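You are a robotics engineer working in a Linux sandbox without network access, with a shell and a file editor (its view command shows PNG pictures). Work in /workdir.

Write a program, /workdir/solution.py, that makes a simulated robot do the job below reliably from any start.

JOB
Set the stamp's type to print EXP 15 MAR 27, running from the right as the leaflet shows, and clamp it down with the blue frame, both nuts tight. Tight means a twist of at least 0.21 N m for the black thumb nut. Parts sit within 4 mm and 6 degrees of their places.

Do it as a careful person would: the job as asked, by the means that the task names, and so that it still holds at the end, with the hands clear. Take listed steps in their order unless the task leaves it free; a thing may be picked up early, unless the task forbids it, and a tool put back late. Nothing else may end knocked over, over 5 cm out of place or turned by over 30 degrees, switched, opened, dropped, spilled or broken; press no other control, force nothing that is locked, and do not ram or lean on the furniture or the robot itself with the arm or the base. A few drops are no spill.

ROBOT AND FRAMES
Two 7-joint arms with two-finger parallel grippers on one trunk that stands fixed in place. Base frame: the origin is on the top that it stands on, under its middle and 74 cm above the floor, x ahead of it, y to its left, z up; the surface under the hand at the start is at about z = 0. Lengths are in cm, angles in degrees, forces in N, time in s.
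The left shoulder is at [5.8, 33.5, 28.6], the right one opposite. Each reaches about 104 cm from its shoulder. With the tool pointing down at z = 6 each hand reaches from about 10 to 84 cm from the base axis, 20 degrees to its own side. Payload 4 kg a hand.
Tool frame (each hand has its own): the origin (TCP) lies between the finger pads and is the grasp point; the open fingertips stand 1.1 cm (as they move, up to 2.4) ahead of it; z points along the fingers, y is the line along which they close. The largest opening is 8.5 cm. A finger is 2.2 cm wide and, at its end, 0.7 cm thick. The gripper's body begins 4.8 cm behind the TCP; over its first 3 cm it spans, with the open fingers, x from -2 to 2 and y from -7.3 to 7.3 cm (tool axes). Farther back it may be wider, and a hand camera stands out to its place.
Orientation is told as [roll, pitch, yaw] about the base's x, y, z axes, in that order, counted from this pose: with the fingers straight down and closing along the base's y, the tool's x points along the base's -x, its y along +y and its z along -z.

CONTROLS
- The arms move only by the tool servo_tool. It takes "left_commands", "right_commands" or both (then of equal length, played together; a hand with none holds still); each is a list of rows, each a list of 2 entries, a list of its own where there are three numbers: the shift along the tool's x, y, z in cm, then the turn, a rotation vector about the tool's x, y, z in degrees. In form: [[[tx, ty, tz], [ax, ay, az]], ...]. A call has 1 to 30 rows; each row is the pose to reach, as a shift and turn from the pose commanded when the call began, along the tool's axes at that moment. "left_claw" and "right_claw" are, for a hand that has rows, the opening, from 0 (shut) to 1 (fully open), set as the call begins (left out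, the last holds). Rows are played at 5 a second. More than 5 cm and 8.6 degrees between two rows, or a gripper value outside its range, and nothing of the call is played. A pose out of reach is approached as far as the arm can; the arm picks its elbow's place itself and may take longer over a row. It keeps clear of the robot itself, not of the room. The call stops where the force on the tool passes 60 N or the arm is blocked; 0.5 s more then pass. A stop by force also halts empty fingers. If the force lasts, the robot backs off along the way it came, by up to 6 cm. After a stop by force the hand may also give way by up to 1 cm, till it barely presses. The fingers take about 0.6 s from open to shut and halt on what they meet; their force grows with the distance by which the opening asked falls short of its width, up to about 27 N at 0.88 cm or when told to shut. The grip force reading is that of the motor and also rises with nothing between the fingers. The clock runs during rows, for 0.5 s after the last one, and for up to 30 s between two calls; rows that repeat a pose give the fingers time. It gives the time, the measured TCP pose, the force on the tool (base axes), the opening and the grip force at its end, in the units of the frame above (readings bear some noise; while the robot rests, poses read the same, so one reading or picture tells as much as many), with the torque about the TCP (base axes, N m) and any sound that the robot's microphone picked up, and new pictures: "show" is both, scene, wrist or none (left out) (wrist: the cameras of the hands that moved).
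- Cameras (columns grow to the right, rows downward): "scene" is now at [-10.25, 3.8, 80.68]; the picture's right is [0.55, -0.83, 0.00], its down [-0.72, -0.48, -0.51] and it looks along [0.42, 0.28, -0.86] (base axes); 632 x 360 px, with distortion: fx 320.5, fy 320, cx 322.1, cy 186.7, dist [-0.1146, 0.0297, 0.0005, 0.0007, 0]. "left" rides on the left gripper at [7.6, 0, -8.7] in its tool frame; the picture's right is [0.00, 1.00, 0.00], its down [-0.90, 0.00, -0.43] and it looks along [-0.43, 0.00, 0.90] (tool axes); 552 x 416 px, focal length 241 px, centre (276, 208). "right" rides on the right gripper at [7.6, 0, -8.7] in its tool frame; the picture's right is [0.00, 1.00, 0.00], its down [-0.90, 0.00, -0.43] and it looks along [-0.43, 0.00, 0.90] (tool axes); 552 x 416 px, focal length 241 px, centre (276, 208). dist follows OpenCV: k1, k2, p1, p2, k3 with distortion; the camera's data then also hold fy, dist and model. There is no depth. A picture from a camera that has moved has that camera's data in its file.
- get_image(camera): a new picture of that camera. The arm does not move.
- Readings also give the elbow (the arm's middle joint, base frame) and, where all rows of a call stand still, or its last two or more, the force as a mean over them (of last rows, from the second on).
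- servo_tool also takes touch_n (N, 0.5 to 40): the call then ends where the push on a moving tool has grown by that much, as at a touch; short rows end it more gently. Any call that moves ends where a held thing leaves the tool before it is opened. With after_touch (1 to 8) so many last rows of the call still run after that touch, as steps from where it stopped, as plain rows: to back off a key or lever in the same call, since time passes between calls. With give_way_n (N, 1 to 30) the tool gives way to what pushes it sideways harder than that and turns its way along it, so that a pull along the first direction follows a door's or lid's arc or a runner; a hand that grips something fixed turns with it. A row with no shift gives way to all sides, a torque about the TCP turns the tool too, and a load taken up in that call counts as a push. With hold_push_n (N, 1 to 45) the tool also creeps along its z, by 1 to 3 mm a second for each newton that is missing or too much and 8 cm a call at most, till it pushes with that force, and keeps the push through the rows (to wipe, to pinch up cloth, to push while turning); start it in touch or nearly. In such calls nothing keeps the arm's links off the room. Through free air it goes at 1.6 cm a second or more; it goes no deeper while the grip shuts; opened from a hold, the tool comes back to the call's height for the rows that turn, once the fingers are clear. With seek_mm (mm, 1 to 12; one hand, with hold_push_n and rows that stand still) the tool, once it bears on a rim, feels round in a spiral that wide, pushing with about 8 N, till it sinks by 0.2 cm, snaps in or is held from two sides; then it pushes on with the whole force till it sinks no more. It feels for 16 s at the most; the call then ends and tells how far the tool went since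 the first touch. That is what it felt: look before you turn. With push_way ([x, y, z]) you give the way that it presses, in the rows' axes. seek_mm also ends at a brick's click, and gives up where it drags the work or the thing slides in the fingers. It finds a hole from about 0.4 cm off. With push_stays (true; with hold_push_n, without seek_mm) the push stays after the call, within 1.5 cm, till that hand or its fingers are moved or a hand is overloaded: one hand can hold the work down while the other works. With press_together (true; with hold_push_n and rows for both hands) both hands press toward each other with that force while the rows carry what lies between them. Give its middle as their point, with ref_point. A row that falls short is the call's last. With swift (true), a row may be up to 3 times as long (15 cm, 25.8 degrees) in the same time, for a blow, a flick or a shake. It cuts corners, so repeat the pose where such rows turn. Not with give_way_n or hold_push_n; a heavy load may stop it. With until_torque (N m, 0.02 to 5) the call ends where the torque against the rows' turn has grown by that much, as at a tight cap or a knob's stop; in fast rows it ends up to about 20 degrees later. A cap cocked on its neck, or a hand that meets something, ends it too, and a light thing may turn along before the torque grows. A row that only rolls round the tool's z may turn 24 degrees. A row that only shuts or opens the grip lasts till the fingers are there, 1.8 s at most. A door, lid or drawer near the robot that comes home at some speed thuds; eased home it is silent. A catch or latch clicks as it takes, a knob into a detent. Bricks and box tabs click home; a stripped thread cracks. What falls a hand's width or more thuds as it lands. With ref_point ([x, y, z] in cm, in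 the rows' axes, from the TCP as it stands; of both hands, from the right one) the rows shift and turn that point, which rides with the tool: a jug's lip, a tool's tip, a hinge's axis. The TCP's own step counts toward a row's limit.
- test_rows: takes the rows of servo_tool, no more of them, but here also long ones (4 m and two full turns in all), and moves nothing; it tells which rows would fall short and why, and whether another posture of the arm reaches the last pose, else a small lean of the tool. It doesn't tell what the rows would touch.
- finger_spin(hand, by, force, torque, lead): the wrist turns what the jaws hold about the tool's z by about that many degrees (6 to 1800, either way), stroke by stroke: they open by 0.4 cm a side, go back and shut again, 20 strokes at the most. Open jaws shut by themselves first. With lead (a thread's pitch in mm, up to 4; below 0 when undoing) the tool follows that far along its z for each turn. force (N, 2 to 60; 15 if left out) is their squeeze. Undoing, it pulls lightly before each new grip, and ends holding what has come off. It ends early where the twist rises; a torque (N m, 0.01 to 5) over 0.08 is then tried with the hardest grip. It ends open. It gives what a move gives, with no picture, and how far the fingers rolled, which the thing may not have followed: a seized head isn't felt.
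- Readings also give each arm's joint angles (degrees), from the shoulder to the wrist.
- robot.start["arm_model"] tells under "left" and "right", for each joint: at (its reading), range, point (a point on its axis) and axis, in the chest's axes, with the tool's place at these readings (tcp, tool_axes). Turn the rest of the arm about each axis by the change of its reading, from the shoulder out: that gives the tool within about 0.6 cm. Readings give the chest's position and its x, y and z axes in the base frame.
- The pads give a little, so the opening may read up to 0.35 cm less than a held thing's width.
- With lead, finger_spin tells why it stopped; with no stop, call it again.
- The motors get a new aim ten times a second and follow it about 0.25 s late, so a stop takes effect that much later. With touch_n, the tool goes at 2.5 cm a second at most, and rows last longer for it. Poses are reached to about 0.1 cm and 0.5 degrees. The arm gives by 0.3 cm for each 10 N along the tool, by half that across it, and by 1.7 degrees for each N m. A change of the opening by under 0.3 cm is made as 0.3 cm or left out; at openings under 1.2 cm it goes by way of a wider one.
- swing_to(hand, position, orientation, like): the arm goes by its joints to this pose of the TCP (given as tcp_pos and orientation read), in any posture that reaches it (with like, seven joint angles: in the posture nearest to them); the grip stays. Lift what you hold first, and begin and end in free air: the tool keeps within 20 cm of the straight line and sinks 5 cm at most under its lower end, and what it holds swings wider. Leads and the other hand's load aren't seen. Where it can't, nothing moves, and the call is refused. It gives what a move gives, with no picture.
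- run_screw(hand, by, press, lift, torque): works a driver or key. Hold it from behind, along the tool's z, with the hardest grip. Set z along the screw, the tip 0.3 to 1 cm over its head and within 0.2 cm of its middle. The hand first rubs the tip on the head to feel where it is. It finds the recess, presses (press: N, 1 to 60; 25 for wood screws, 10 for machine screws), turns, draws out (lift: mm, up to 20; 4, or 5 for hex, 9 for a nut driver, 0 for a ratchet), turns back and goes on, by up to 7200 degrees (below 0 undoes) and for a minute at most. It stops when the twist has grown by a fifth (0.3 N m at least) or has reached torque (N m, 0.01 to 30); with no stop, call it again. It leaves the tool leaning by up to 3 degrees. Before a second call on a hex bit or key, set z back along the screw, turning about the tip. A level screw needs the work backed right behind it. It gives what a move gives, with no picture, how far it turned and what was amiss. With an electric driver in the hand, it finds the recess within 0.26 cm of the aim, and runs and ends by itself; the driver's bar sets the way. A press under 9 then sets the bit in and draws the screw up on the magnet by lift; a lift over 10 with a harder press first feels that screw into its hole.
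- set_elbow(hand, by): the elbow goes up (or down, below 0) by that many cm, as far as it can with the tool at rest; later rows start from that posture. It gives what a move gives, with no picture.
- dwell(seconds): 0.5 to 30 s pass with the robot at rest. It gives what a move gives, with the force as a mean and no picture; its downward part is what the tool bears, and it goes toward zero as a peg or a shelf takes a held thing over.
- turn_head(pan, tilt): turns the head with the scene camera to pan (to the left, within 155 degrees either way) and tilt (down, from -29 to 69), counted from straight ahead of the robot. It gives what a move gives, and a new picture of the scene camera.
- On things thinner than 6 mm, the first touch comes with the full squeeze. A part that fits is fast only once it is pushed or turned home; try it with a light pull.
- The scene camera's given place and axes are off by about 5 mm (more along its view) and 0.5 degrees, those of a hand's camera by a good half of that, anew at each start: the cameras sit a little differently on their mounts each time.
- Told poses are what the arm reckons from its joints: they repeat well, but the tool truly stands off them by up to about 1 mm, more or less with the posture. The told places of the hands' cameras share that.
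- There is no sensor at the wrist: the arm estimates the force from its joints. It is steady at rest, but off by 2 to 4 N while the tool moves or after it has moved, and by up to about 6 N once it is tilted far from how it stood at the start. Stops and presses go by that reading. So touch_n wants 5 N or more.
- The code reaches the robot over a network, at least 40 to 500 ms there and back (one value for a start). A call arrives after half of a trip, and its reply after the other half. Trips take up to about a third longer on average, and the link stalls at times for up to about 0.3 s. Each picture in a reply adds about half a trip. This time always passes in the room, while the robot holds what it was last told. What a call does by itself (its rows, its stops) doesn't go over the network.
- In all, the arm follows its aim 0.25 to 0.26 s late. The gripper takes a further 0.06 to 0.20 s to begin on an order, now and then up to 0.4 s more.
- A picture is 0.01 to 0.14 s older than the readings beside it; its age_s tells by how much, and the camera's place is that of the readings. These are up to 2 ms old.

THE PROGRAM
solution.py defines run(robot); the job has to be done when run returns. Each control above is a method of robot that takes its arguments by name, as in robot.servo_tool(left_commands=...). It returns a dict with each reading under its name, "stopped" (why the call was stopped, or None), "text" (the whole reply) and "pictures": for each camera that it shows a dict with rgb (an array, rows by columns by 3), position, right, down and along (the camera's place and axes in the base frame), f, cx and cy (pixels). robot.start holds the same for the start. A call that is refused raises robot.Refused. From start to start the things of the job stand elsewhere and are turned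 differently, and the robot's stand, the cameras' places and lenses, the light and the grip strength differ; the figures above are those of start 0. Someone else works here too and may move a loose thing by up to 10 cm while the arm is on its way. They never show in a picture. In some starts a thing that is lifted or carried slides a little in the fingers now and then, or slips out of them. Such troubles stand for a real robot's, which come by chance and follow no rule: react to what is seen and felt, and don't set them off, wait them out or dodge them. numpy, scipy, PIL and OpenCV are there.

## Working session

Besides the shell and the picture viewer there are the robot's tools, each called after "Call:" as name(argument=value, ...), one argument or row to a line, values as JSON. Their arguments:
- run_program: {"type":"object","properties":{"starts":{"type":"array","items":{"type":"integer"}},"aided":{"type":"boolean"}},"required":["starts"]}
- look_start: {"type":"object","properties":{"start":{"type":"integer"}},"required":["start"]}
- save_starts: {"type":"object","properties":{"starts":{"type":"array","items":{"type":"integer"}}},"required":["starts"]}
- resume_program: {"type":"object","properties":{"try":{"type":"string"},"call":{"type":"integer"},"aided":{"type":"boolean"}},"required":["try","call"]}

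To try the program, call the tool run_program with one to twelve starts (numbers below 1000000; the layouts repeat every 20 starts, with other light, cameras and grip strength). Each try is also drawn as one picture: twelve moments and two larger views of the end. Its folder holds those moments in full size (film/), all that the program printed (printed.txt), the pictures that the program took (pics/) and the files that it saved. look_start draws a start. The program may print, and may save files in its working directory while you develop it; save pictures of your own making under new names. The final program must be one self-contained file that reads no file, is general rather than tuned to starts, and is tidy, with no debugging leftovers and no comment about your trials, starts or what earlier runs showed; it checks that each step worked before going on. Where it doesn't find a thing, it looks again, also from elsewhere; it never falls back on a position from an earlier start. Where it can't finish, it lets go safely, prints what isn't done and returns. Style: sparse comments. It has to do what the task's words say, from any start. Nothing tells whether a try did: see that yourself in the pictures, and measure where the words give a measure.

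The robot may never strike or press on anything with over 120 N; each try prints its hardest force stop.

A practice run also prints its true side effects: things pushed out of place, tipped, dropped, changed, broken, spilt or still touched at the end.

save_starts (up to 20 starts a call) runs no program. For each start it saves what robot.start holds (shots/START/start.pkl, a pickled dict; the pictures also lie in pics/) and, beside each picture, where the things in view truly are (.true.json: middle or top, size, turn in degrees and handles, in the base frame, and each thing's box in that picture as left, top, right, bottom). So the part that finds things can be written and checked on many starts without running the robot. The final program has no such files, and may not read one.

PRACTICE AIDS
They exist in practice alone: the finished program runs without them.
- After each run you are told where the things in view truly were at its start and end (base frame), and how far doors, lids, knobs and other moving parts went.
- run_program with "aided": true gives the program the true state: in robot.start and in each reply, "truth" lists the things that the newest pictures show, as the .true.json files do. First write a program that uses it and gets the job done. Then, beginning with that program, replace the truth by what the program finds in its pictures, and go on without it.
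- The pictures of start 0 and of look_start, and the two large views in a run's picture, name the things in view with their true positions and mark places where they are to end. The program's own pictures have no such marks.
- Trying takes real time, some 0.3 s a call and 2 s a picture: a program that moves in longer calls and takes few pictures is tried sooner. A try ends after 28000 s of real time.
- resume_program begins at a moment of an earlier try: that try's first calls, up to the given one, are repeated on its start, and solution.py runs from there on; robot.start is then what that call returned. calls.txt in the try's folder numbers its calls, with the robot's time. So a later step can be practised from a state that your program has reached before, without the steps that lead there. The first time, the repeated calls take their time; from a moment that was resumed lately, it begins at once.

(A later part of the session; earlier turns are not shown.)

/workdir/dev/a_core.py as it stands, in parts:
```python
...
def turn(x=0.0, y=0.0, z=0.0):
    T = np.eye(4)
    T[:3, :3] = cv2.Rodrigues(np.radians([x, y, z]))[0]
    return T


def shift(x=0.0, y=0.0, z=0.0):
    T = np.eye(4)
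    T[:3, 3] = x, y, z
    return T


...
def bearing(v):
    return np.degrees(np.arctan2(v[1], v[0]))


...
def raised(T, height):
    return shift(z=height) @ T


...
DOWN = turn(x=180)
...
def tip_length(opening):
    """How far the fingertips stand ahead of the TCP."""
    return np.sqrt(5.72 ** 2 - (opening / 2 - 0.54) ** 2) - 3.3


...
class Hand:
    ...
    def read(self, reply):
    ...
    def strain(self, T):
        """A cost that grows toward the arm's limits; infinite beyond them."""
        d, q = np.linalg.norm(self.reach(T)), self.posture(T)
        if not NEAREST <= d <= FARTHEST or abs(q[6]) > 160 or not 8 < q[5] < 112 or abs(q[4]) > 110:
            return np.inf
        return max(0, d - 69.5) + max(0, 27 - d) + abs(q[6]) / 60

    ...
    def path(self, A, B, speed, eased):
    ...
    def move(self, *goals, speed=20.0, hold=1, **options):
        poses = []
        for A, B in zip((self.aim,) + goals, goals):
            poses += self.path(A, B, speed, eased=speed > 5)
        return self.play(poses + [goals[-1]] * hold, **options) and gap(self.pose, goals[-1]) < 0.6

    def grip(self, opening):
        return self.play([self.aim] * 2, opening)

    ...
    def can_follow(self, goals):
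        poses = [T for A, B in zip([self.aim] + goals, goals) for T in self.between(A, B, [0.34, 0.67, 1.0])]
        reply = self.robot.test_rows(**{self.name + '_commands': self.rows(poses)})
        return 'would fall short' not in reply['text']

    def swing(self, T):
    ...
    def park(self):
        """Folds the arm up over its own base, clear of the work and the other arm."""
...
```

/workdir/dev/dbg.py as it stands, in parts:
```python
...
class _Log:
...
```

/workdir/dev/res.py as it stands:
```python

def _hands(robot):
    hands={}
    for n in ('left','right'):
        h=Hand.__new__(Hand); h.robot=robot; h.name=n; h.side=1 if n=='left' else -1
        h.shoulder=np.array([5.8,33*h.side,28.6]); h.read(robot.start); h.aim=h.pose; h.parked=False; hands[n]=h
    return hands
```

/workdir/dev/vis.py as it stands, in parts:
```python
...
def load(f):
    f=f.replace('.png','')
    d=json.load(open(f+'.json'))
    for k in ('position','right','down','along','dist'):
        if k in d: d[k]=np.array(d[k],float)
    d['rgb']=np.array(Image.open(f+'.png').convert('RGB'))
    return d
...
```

Call:
resume_program(
  try="010_start3",
  call=149,
  aided=true,
)

```text
start 3: the program ran to its end; ended at 598 s after 52 calls; force stops 0; side effects: none; picture: runs/011_start3/film.png
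truly, at the start (base frame, cm): type holder middle [25.0, 5.8, 2.4], turned -90.0 degrees; expiry type middle [32.8, 31.3, 2.0], turned -90.0 degrees; blank type middle [21.2, 31.3, 1.8], turned -90.0 degrees; one type middle [27.0, 28.9, 2.0], turned -90.0 degrees; five type middle [21.2, 36.8, 2.0], turned -90.0 degrees; march type middle [32.8, 24.9, 2.0], turned -90.0 degrees; two type middle [27.0, 24.1, 2.0], turned -90.0 degrees; seven type middle [27.0, 38.5, 2.0], turned -90.0 degrees; clamp frame middle [21.8, -15.1, 2.1], turned 7.0 degrees; black thumb nut middle [18.2, -22.3, 1.3], turned -173.0 degrees; black thumb nut middle [27.1, -21.2, 1.3], turned -173.0 degrees; date stamp leaflet middle [51.0, 1.7, 13.3], turned -90.0 degrees; april type middle [32.8, 37.7, 2.0], turned -90.0 degrees; clamp tray middle [22.1, -17.6, 0.9], turned -83.0 degrees; four type middle [27.0, 33.7, 2.0], turned -90.0 degrees; type tray middle [27.0, 31.3, 0.6], turned -90.0 degrees
truly, at the end (base frame, cm): type holder middle [24.3, 5.8, 2.4], turned -94.0 degrees; expiry type middle [24.0, 0.8, 2.8], turned -94.0 degrees; blank type middle [24.1, 3.1, 2.6], turned -94.0 degrees; one type middle [24.2, 4.4, 2.8], turned -94.0 degrees; five type middle [24.3, 5.7, 2.8], turned -94.0 degrees; march type middle [24.4, 7.9, 2.8], turned -94.0 degrees; clamp frame middle [24.4, 5.8, 2.9], turned -94.0 degrees; black thumb nut middle [21.8, -7.2, 1.3], turned 177.0 degrees; black thumb nut middle [27.1, -21.2, 1.3], turned -173.0 degrees; clamp tray middle [22.1, -17.6, 0.9], turned -83.0 degrees; date stamp leaflet middle [51.0, 1.7, 13.3], turned -90.0 degrees; eight type middle [21.2, 25.8, 2.0], turned -90.0 degrees; type tray middle [27.0, 31.3, 0.6], turned -90.0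 degrees; four type middle [27.0, 33.7, 2.0], turned -90.0 degrees; april type middle [32.8, 37.7, 2.0], turned -90.0 degrees
t since the first touch: [-0.69, -0.06, -0.33]']
    type holder [24.7, 5.7, 2.4] -92.0 0
    black thumb nut [24.3, -4.3, 4.4] -135.0 0
0.25 0 True 237.9 [25.6, -4.74, 5.47] [0.9, -0.1, 0.3] stopped in row 2 (left hand): it sank and bears again, or is held from two sides; the commanded pose is now the measured one ['the left tool went since the first touch: [0.31, -0.62, -1.19]']
    type holder [24.5, 5.8, 2.4] -93.0 0
    black thumb nut [25.6, -4.7, 3.9] -131.0 11
-0.2 0.2 True 255.3 [25.28, -3.98, 6.47] [0.1, 1.3, 0.8] stopped in row 2 (left hand): it sank and bears again, or is held from two sides; the commanded pose is now the measured one ['the left tool went since the first touch: [0.34, 0.16, -0.44]']
    type holder [24.5, 5.8, 2.4] -93.0 0
    black thumb nut [25.3, -4.0, 5.0] -132.0 12
-0.1 0.35 True 273.2 [25.23, -3.98, 6.44] [-0.6, 0.6, -0.1] stopped in row 2 (left hand): it sank and bears again, or is held from two sides; the commanded pose is now the measured one ['the left tool went since the first touch: [0.22, -0.01, -0.48]']
    type holder [24.4, 5.8, 2.4] -93.0 0
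    black thumb nut [25.2, -4.0, 4.9] -132.0 13
307.1 [23.69, -4.47, 5.55] [-0.1, 0.3, 84.8] [-0.32, 0.14, -0.03] the grip shut on nothing ['fingers rolled: 230.0', 'strokes: 2']
    type holder [24.3, 5.8, 2.4] -94.0 0
368.1 [23.78, -4.3, 5.75] [0.2, -0.6, -105.7] [-0.32, -0.06, -0.02] None ['fingers rolled: 910.0', 'strokes: 6']
    type holder [24.3, 5.8, 2.4] -94.0 0
437.8 [23.71, -4.15, 5.98] [0.0, -0.8, -106.3] [-0.26, 0.13, 0.01] None ['fingers rolled: 900.0', 'strokes: 6']
    type holder [24.3, 5.8, 2.4] -94.0 0
507.5 [23.65, -4.21, 6.22] [-0.3, -0.7, -96.4] [-0.43, -0.04, 0.02] None ['fingers rolled: 890.0', 'strokes: 6']
    type holder [24.3, 5.8, 2.4] -94.0 0
577.1 [23.63, -4.29, 6.4] [-0.5, -0.9, -97.0] [-0.53, -0.03, 0.09] None ['fingers rolled: 900.0', 'strokes: 6']
    type holder [24.3, 5.8, 2.4] -94.0 0
0 -97.9 [-0.27, 0.05, 0.19] []
1 -98.9 [-0.13, 0.01, 0.1] []
2 -99.9 [-0.1, -0.21, -0.01] []
3 -100.9 [-0.12, -0.11, 0.03] []
4 -101.9 [-0.1, -0.12, 0.06] []
5 -102.9 [-0.2, -0.12, 0.09] []
6 -103.9 [-0.1, 0.01, 0.02] []
7 -104.9 [-0.07, 0.08, -0.12] []
8 -105.8 [-0.29, 0.04, -0.03] []
9 -106.8 [-0.11, -0.02, -0.03] []
10 -107.8 [-0.17, 0.04, 0.06] []
11 -108.7 [-0.22, 0.04, 0.07] []
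12 -109.7 [-0.16, -0.04, -0.06] []
13 -110.6 [-0.29, 0.0, -0.02] []
14 -111.9 [-0.24, -0.07, 0.09] []
15 -112.8 [-0.17, 0.03, 0.05] []
    type holder [24.3, 5.8, 2.4] -94.0 0
```

```bash
cd /workdir/dev; tail -n 12 ../runs/010_start2/log.txt | cut -c1-170; cat > e7.py <<'E'

def run(robot):
    robot=_Log(robot); h=_hands(robot)['left']
    def nut():
        for t in robot.get_image(camera='left')['truth']:
            if 'nut' in t['name'] and t['centre'][1]>10 or 'holder' in t['name']: print('   ',t['name'],t['centre'],t['yaw'],t['tilt'],end='')
        print()
    def spin(tq,by=1800):
        o=h.read(robot.finger_spin(hand='left',by=by,force=15,torque=tq,lead=1.0)); h.aim=h.pose
        print(tq,o['clock'],o['left_tcp_pos'],o['left_orientation'],o['left_wrist_torque'],(o['stopped'] or '')[:60],[l for l in o['text'].split('\n') if not l.startswith(('left','right','clock','chest','head','stopped'))],end=''); nut()
        return o
    h.move(shift(25,15.8,5.7)@turn(z=135)@DOWN,speed=5)
    for k in range(5):
        o=spin(.15)
        if o['stopped'] and 'twist' in o['stopped']: break
    for tq in (.15,.2,.3,.3,.4,.4,.5,.6,.8,1.0,1.3):
        spin(tq,90)
E
cat a_core.py dbg.py res.py e7.py > ../solution.py
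```

```text
#156 218s servo l [25.0, 15.76, 8.73] [-0.1, 0.0, 134.8] F[0.5, -2.3, 1.0] o2.81 J[21, 21, -26, 138, 22, 25, -20] E[20, 28, 68]   
#157 get_image {'camera': 'left'}
REL hover nut1 [ 0.    0.04 -1.93] tool [-0.03 -0.02  1.93] yaw -134.8 tilt 2
#158 219s servo l [24.98, 15.78, 7.78] [-0.1, 0.0, 134.8] F[-0.8, -0.4, -0.5] o2.81 J[23, 22, -24, 138, 24, 23, -22] E[21, 27, 68]   
#159 221s servo l [25.02, 15.75, 6.46] [-0.1, 0.0, 134.8] F[0.7, 0.3, 1.3] o2.81 J[26, 25, -21, 139, 26, 20, -25] E[22, 26, 67] touch_n=6.0  
#160 222s servo l [25.02, 15.74, 6.45] [-0.1, 0.0, 134.8] F[1.1, -0.1, 1.3] o4.20 J[26, 25, -21, 139, 26, 20, -25] E[22, 26, 67] left_claw=0.49  
#161 223s servo l [25.02, 15.81, 10.98] [-0.2, 0.0, 134.8] F[1.3, 0.7, -0.6] o4.20 J[17, 17, -30, 136, 17, 30, -16] E[18, 30, 69]   
#162 get_image {'camera': 'left'}
PLACED nut1 [25.0, 15.8, 4.4] 180.0 0 [25.  15.8  3.7]
#163 225s servo l [25.0, 15.71, 20.04] [-0.1, 0.0, 134.8] F[0.8, -1.1, 1.2] o4.20 J[8, 3, -36, 126, 2, 51, 0] E[8, 33, 71]   
#164 228s swing l [37.52, 27.47, 61.59] [-0.1, 30.1, 169.8] F[2.3, 0.3, -1.9] o4.20 J[9, -12, 0, 66, 0, 96, 1] E[-3, 35, 70]   
#165 get_image {'camera': 'scene'}
```

Call:
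resume_program(
  try="010_start2",
  call=162,
  aided=true,
)

```text
start 2: the program ran to its end; ended at 571 s after 30 calls; force stops 0; side effects: none; picture: runs/012_start2/film.png
truly, at the start (base frame, cm): type holder middle [25.0, 5.8, 2.4], turned -90.0 degrees; expiry type middle [34.1, 32.3, 2.0], turned -91.0 degrees; blank type middle [22.5, 32.5, 1.8], turned -91.0 degrees; one type middle [28.3, 30.0, 2.0], turned -91.0 degrees; five type middle [22.6, 38.0, 2.0], turned -91.0 degrees; march type middle [34.0, 25.9, 2.0], turned -91.0 degrees; two type middle [28.2, 25.2, 2.0], turned -91.0 degrees; seven type middle [28.5, 39.6, 2.0], turned -91.0 degrees; clamp frame middle [24.7, -15.8, 2.1], turned 0.0 degrees; black thumb nut middle [20.2, -22.5, 1.3], turned 180.0 degrees; black thumb nut middle [29.2, -22.5, 1.3], turned 180.0 degrees; april type middle [34.2, 38.7, 2.0], turned -91.0 degrees; date stamp leaflet middle [53.8, 12.6, 13.3], turned -100.0 degrees; four type middle [28.4, 34.8, 2.0], turned -91.0 degrees; type tray middle [28.3, 32.4, 0.6], turned -91.0 degrees; clamp tray middle [24.7, -18.3, 0.9], turned -90.0 degrees
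truly, at the end (base frame, cm): type holder middle [24.9, 5.8, 2.4], turned -89.0 degrees; expiry type middle [25.0, 0.8, 2.8], turned -89.0 degrees; blank type middle [24.9, 3.1, 2.6], turned -89.0 degrees; one type middle [24.9, 4.4, 2.8], turned -89.0 degrees; five type middle [24.8, 5.7, 2.8], turned -89.0 degrees; march type middle [24.8, 8.0, 2.8], turned -89.0 degrees; two type middle [24.8, 10.3, 2.8], turned -89.0 degrees; seven type middle [24.8, 11.6, 2.8], turned -89.0 degrees; clamp frame middle [24.8, 5.8, 2.9], turned -89.0 degrees; black thumb nut middle [25.0, -4.2, 4.4], turned -135.0 degrees; black thumb nut middle [24.7, 15.8, 3.8], turned 142.0 degrees; eight type middle [22.4, 27.0, 2.0], turned -91.0 degrees; type tray middle [28.3, 32.4, 0.6], turned -91.0 degrees; four type middle [28.4, 34.8, 2.0], turned -91.0 degrees; april type middle [34.2, 38.7, 2.0], turned -91.0 degrees; date stamp leaflet middle [53.8, 12.6, 13.3], turned -100.0 degrees
8, 2.4] -90.0 0    black thumb nut [25.0, 15.8, 3.8] 177.0 0
0.15 432.7 [25.01, 15.78, 5.52] [0.1, -0.1, 65.4] [-0.07, 0.19, 0.03] the twist at the wrist rose to the torque asked for ['fingers rolled: 2.0', 'strokes: 2']    type holder [25.0, 5.8, 2.4] -90.0 0    black thumb nut [25.0, 15.8, 3.8] 176.0 0
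0.2 444.7 [25.0, 15.79, 5.52] [0.1, -0.1, 52.0] [-0.03, -0.13, 0.03] the twist at the wrist rose to the torque asked for ['fingers rolled: 1.0', 'strokes: 2']    type holder [25.0, 5.8, 2.4] -90.0 0    black thumb nut [25.0, 15.8, 3.8] 164.0 0
0.3 456.9 [24.98, 15.81, 5.52] [0.0, -0.1, 42.2] [-0.07, -0.16, 0.04] the twist at the wrist rose to the torque asked for ['fingers rolled: 1.0', 'strokes: 2']    type holder [25.0, 5.8, 2.4] -90.0 0    black thumb nut [24.9, 15.8, 3.8] 155.0 0
0.3 468.5 [24.93, 15.82, 5.51] [0.0, -0.1, 38.6] [0.14, 0.06, 0.07] the twist at the wrist rose to the torque asked for ['fingers rolled: 1.0', 'strokes: 2']    type holder [24.9, 5.8, 2.4] -90.0 0    black thumb nut [24.9, 15.8, 3.8] 150.0 0
0.4 480.2 [24.88, 15.82, 5.51] [0.0, -0.2, 33.9] [0.09, 0.04, -0.01] the twist at the wrist rose to the torque asked for ['fingers rolled: 1.0', 'strokes: 2']    type holder [24.9, 5.8, 2.4] -89.0 0    black thumb nut [24.8, 15.8, 3.8] 146.0 0
0.4 488.5 [24.88, 15.73, 5.54] [0.3, 0.0, -56.0] [-0.11, 0.17, -0.04]  ['fingers rolled: 90.0', 'strokes: 2']    type holder [24.9, 5.8, 2.4] -89.0 0    black thumb nut [24.8, 15.8, 3.8] 145.0 0
0.5 499.8 [24.84, 15.71, 5.5] [0.1, -0.1, -59.7] [0.11, 0.11, -0.01] the twist at the wrist rose to the torque asked for ['fingers rolled: 1.0', 'strokes: 2']    type holder [24.9, 5.8, 2.4] -89.0 0    black thumb nut [24.8, 15.8, 3.8] 144.0 0
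0.6 514.5 [24.79, 15.7, 5.51] [-0.1, 0.0, -89.5] [0.09, 0.27, 0.06]  ['fingers rolled: 90.0', 'strokes: 2']    type holder [24.9, 5.8, 2.4] -89.0 0    black thumb nut [24.8, 15.8, 3.8] 143.0 0
0.8 536.0 [24.7, 15.75, 5.56] [0.1, -0.1, -59.4] [-0.18, 0.05, -0.02]  ['fingers rolled: 90.0', 'strokes: 2']    type holder [24.9, 5.8, 2.4] -89.0 0    black thumb nut [24.8, 15.8, 3.8] 143.0 0
1.0 549.8 [24.74, 15.78, 5.54] [-0.2, -0.3, -89.3] [0.08, 0.03, -0.01]  ['fingers rolled: 90.0', 'strokes: 2']    type holder [24.9, 5.8, 2.4] -89.0 0    black thumb nut [24.7, 15.8, 3.8] 142.0 0
1.3 570.7 [24.73, 15.8, 5.55] [-0.2, 0.0, -59.1] [0.02, -0.24, -0.09]  ['fingers rolled: 90.0', 'strokes: 2']    type holder [24.9, 5.8, 2.4] -89.0 0    black thumb nut [24.7, 15.8, 3.8] 142.0 0
```

```bash
cd /workdir; cat runs/012_start2/printed.txt | cut -c1-330 | head -8
```

```text
0.15 303.7 [25.03, 15.76, 5.52] [0.0, -0.5, 129.8] [-0.22, 0.16, 0.07]  ['fingers rolled: 953.0', 'strokes: 7']    type holder [25.0, 5.8, 2.4] -90.0 0    black thumb nut [25.0, 15.8, 4.1] -65.0 0
0.15 369.7 [25.03, 15.78, 5.52] [0.1, 0.3, -91.7] [-0.08, 0.05, 0.06]  ['fingers rolled: 796.0', 'strokes: 7']    type holder [25.0, 5.8, 2.4] -90.0 0    black thumb nut [25.0, 15.8, 3.9] -171.0 0
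0.15 421.2 [25.03, 15.77, 5.52] [0.1, -0.1, 66.1] [-0.12, -0.04, 0.09] the twist at the wrist rose to the torque asked for ['fingers rolled: 383.0', 'strokes: 5']    type holder [25.0, 5.8, 2.4] -90.0 0    black thumb nut [25.0, 15.8, 3.8] 177.0 0
0.15 432.7 [25.01, 15.78, 5.52] [0.1, -0.1, 65.4] [-0.07, 0.19, 0.03] the twist at the wrist rose to the torque asked for ['fingers rolled: 2.0', 'strokes: 2']    type holder [25.0, 5.8, 2.4] -90.0 0    black thumb nut [25.0, 15.8, 3.8] 176.0 0
0.2 444.7 [25.0, 15.79, 5.52] [0.1, -0.1, 52.0] [-0.03, -0.13, 0.03] the twist at the wrist rose to the torque asked for ['fingers rolled: 1.0', 'strokes: 2']    type holder [25.0, 5.8, 2.4] -90.0 0    black thumb nut [25.0, 15.8, 3.8] 164.0 0
0.3 456.9 [24.98, 15.81, 5.52] [0.0, -0.1, 42.2] [-0.07, -0.16, 0.04] the twist at the wrist rose to the torque asked for ['fingers rolled: 1.0', 'strokes: 2']    type holder [25.0, 5.8, 2.4] -90.0 0    black thumb nut [24.9, 15.8, 3.8] 155.0 0
0.3 468.5 [24.93, 15.82, 5.51] [0.0, -0.1, 38.6] [0.14, 0.06, 0.07] the twist at the wrist rose to the torque asked for ['fingers rolled: 1.0', 'strokes: 2']    type holder [24.9, 5.8, 2.4] -90.0 0    black thumb nut [24.9, 15.8, 3.8] 150.0 0
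0.4 480.2 [24.88, 15.82, 5.51] [0.0, -0.2, 33.9] [0.09, 0.04, -0.01] the twist at the wrist rose to the torque asked for ['fingers rolled: 1.0', 'strokes: 2']    type holder [24.9, 5.8, 2.4] -89.0 0    black thumb nut [24.8, 15.8, 3.8] 146.0 0
```

```bash
cd /workdir; python3 - <<'E'
import sys; sys.path.insert(0,'dev')
from PIL import Image
import numpy as np
fs=['runs/004_start8/pics/009_right.png','runs/010_start5/pics/041_right.png','runs/010_start5/pics/049_right.png','runs/010_start5/pics/108_right.png']
ims=[Image.open(f).convert('RGB').crop((76,190,476,416)).resize((900,508),Image.BICUBIC).point(lambda v:int(255*(v/255)**.55)) for f in fs]
W=Image.new('RGB',(1800,1016))
for k,i in enumerate(ims): W.paste(i,(k%2*900,k//2*508))
W.save('/tmp/m.png')
E
fc-list | grep -i -E 'bold' | head; python3 -c "import matplotlib; print(matplotlib.__file__)"
```

```text
bash: fc-list: command not found
Traceback (most recent call last):
  File "<string>", line 1, in <module>
    import matplotlib; print(matplotlib.__file__)
    ^^^^^^^^^^^^^^^^^
ModuleNotFoundError: No module named 'matplotlib'
```

View /tmp/m.png

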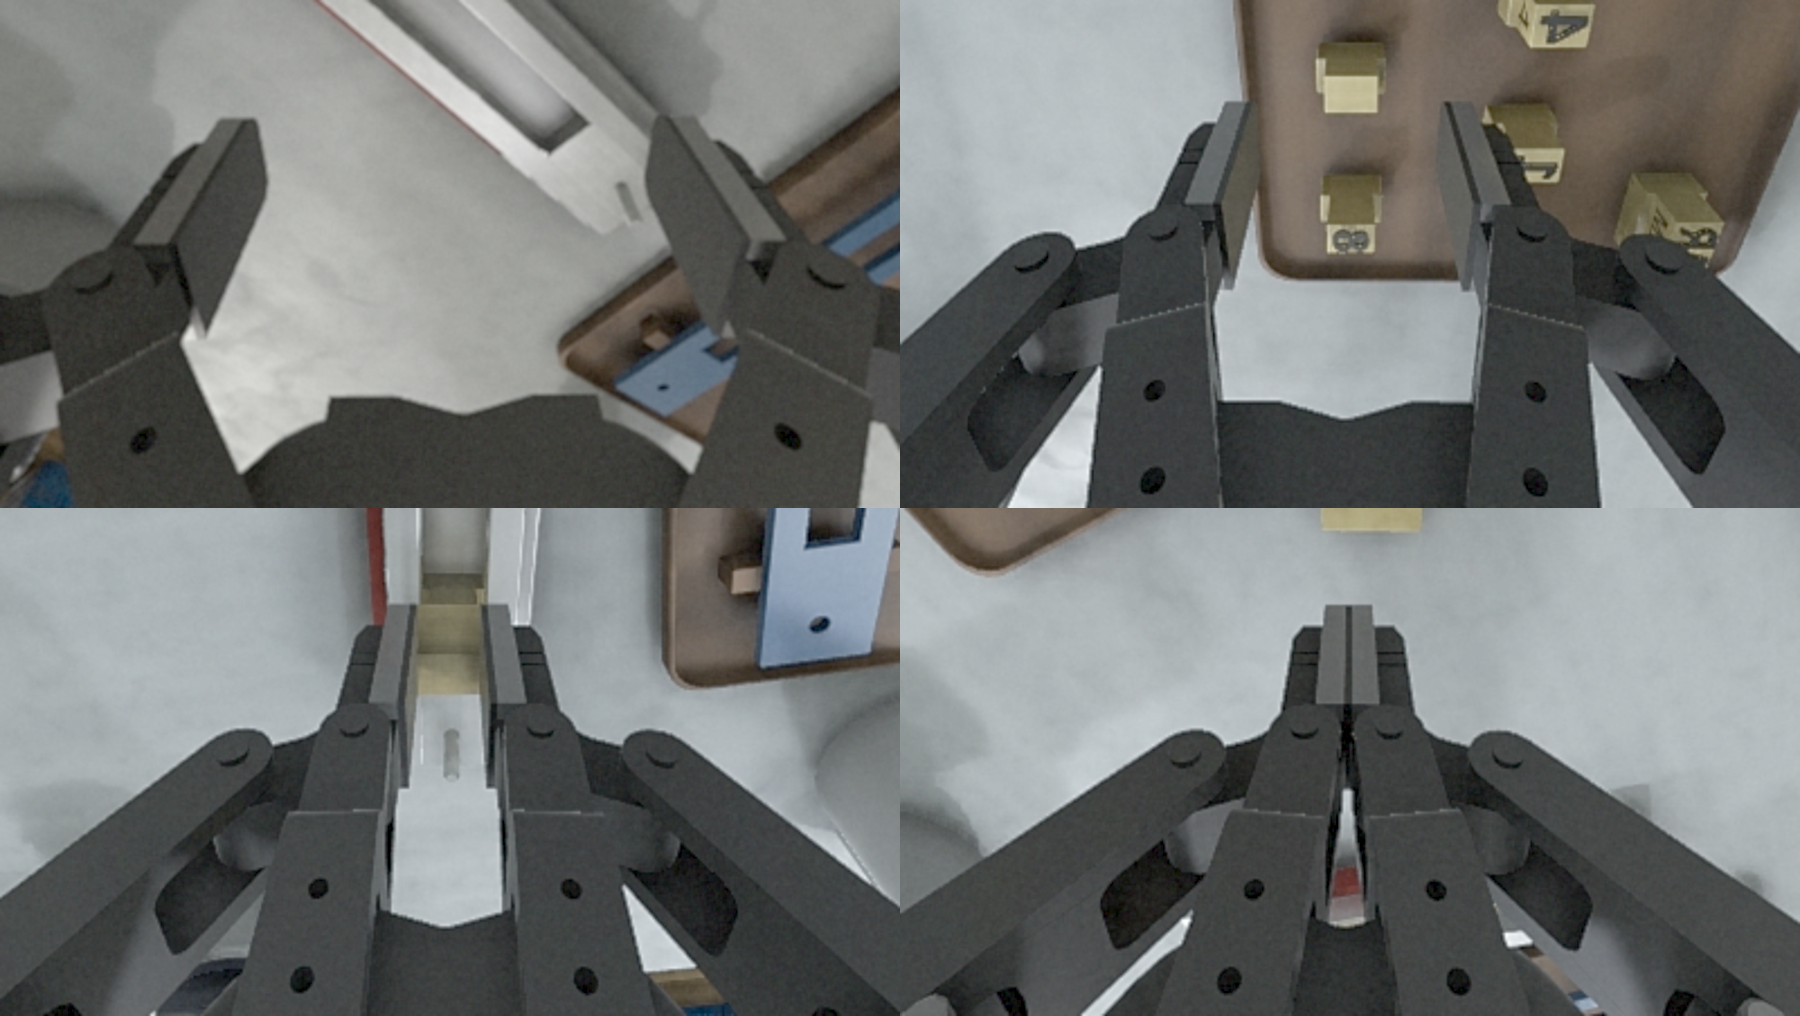

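```bash
cd /workdir/dev; python3 -c "
import json
d=json.load(open('../shots/3/pics/000_scene.true.json'))
print(d.keys()); print(d['things'][0]); print([t for t in d['things'] if 'tray' in t['name']])"
cat > d_collect.py <<'E'

import pickle
def run(robot):
    robot=_Log(robot)
    hands=[Hand(robot,n) for n in('left','right')]
    known={}; data=[]; rng=np.random.default_rng(int(abs(robot.start['left_tcp_pos'][0]*100)))
    def upd(o):
        for t in o.get('truth',[]):
            k=t['name']
            if 'nut' in k:
                c=[n for n in('nut0','nut1') if n in known]
                c.sort(key=lambda n:np.linalg.norm(np.subtract(known[n]['centre'],t['centre'])))
                if len(c)==2: k='nut1' if np.linalg.norm(np.subtract(known['nut1']['centre'],t['centre']))<1 else 'nut0'
                else: k=c[0] if c and np.linalg.norm(np.subtract(known[c[0]]['centre'],t['centre']))<3 else 'nut%d'%len(c)
            known[k]=t
    def keep(o,cam,tag,h=None):
        upd(o); p=dict(o['pictures'][cam]); p['jpg']=cv2.imencode('.png',p.pop('rgb'))[1]
        p.update(tag=tag,cam=cam,truth=dict(known))
        if h: h.read(o); p.update(pose=h.pose,opening=h.opening)
        data.append(p)
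    def look(h,tag): keep(robot.get_image(camera=h.name),h.name,tag,h)
    def T(k): t=known[k]; return shift(t['centre'][0],t['centre'][1],t['foot_top_z'][0])@turn(z=t['yaw'])
    def go(h,G,opening=None):
        hands[h.name=='left'].park()
        if h.parked: h.swing(raised(G,6))
        z=max(10.5,G[2,3])
        way=[raised(h.aim,max(0,z-h.aim[2,3])),raised(G,z-G[2,3]),G]
        return h.can_follow(way) and h.move(*way,opening=opening)
    def views(h,P,d,heads,tag,opening=8.5):
        for f in heads:
            c=[]
            for df in (0,20,-20):
              for a in (0,10,-10,20,-20):
                for b in (0,12,-12):
                    G=shift(*P)@turn(z=f+df)@turn(y=a)@turn(x=b)@DOWN@shift(-7.6+.208*d,0,8.7-.978*d)
                    if G[0,3]<41 and G[2,3]>7.5: c.append((h.strain(G)+abs(a)/5+abs(b)/5+abs(df)/10,len(c),G))
            if c and np.isfinite(min(c)[0]) and go(h,min(c)[2],opening): look(h,tag)
    for h in hands: keep(robot.start,h.name,'start',h)
    keep(robot.start,'scene','start')
    for h in hands: h.park()
    keep(robot.turn_head(pan=0,tilt=66),'scene','scene')
    for h in hands: look(h,'park')
    H=T('type holder'); y=known['type holder']['yaw']
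    for h in hands:
        views(h,H[:3,3]+[0,0,2],19,[y,y+90,y+180,y+270],'holder')
    h=hands[1]; C=T('type tray')[:3,3]
    for dy in (-5,5): views(h,C+[0,dy,2],21,[90],'tray')
    h=hands[0]
    views(h,T('clamp frame')[:3,3],21,[90,180],'frame')
    spots=[(36,H[1,3]+8),(C[0]+2.9,C[1]-2),(37,H[1,3]-3),(C[0]-2.9,C[1]+3),(C[0]+10,C[1]-6),(34,H[1,3]-12)]
    names=['april type','four type','two type','blank type','march type','nut0']
    dropped=[]
    for k,S in zip(names,[spots[i] for i in list(rng.permutation(5))+[5]]):
        if k not in known or known[k]['tilt']>5: continue
        A=T(k); c=[]
        o=2.8 if 'nut' in k else 1.6
        a,f2=rng.choice([-1,1])*rng.uniform(15,40),rng.uniform(0,180)
        for h in hands:
            for f in (0,180):
                G=A@shift(0,0,.3 if 'nut' in k else 1.45)@turn(z=f)@DOWN@shift(z=-tip_length(o))
                for g in (0,180):
                    B=shift(*S,6.0)@turn(z=f2+g)@(turn(x=a) if rng.random()<.5 else turn(y=-abs(a)*1.3))@DOWN@shift(z=-2.4)
                    c.append((h.strain(G)+h.strain(B),len(c),h,G,B))
        s,_,h,G,B=min(c)
        if not np.isfinite(s) or not go(h,raised(G,3.4),4.4): continue
        look(h,'hover '+k); h.move(G,speed=5); h.grip(0)
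        go(h,B); look(h,'held '+k); h.grip(5); h.move(raised(h.aim,5)); look(h,'fell '+k); dropped.append(k)
        print(k,known[k]['centre'],known[k]['tilt'],end='; ')
        P=np.array(known[k]['centre']); f=bearing(h.aim[:3,0])
        views(h,P,17,[f,f+90,f-90],'drop '+k)
    for h in hands: h.park()
    keep(robot.get_image(camera='scene'),'scene','end')
    pickle.dump(data,open('data.pkl','wb'))
E
cat a_core.py dbg.py d_collect.py > ../solution.py
```

```text
dict_keys(['time_s', 'things'])
{'name': 'type holder', 'centre': [25.0, 5.8, 2.4], 'size': [24.4, 6.0, 4.8], 'yaw': -90.0, 'tilt': 0, 'foot_top_z': [0.0, 4.8], 'box': [336, 169, 410, 220]}
[{'name': 'clamp tray', 'centre': [22.1, -17.6, 0.9], 'size': [15.0, 27.0, 1.8], 'yaw': -83.0, 'tilt': 0, 'foot_top_z': [0.0, 1.8], 'box': [399, 192, 465, 287]}, {'name': 'type tray', 'centre': [27.0, 31.3, 0.6], 'size': [20.0, 19.0, 1.2], 'yaw': -90.0, 'tilt': 0, 'foot_top_z': [0.0, 1.2], 'box': [277, 124, 348, 188]}]
```

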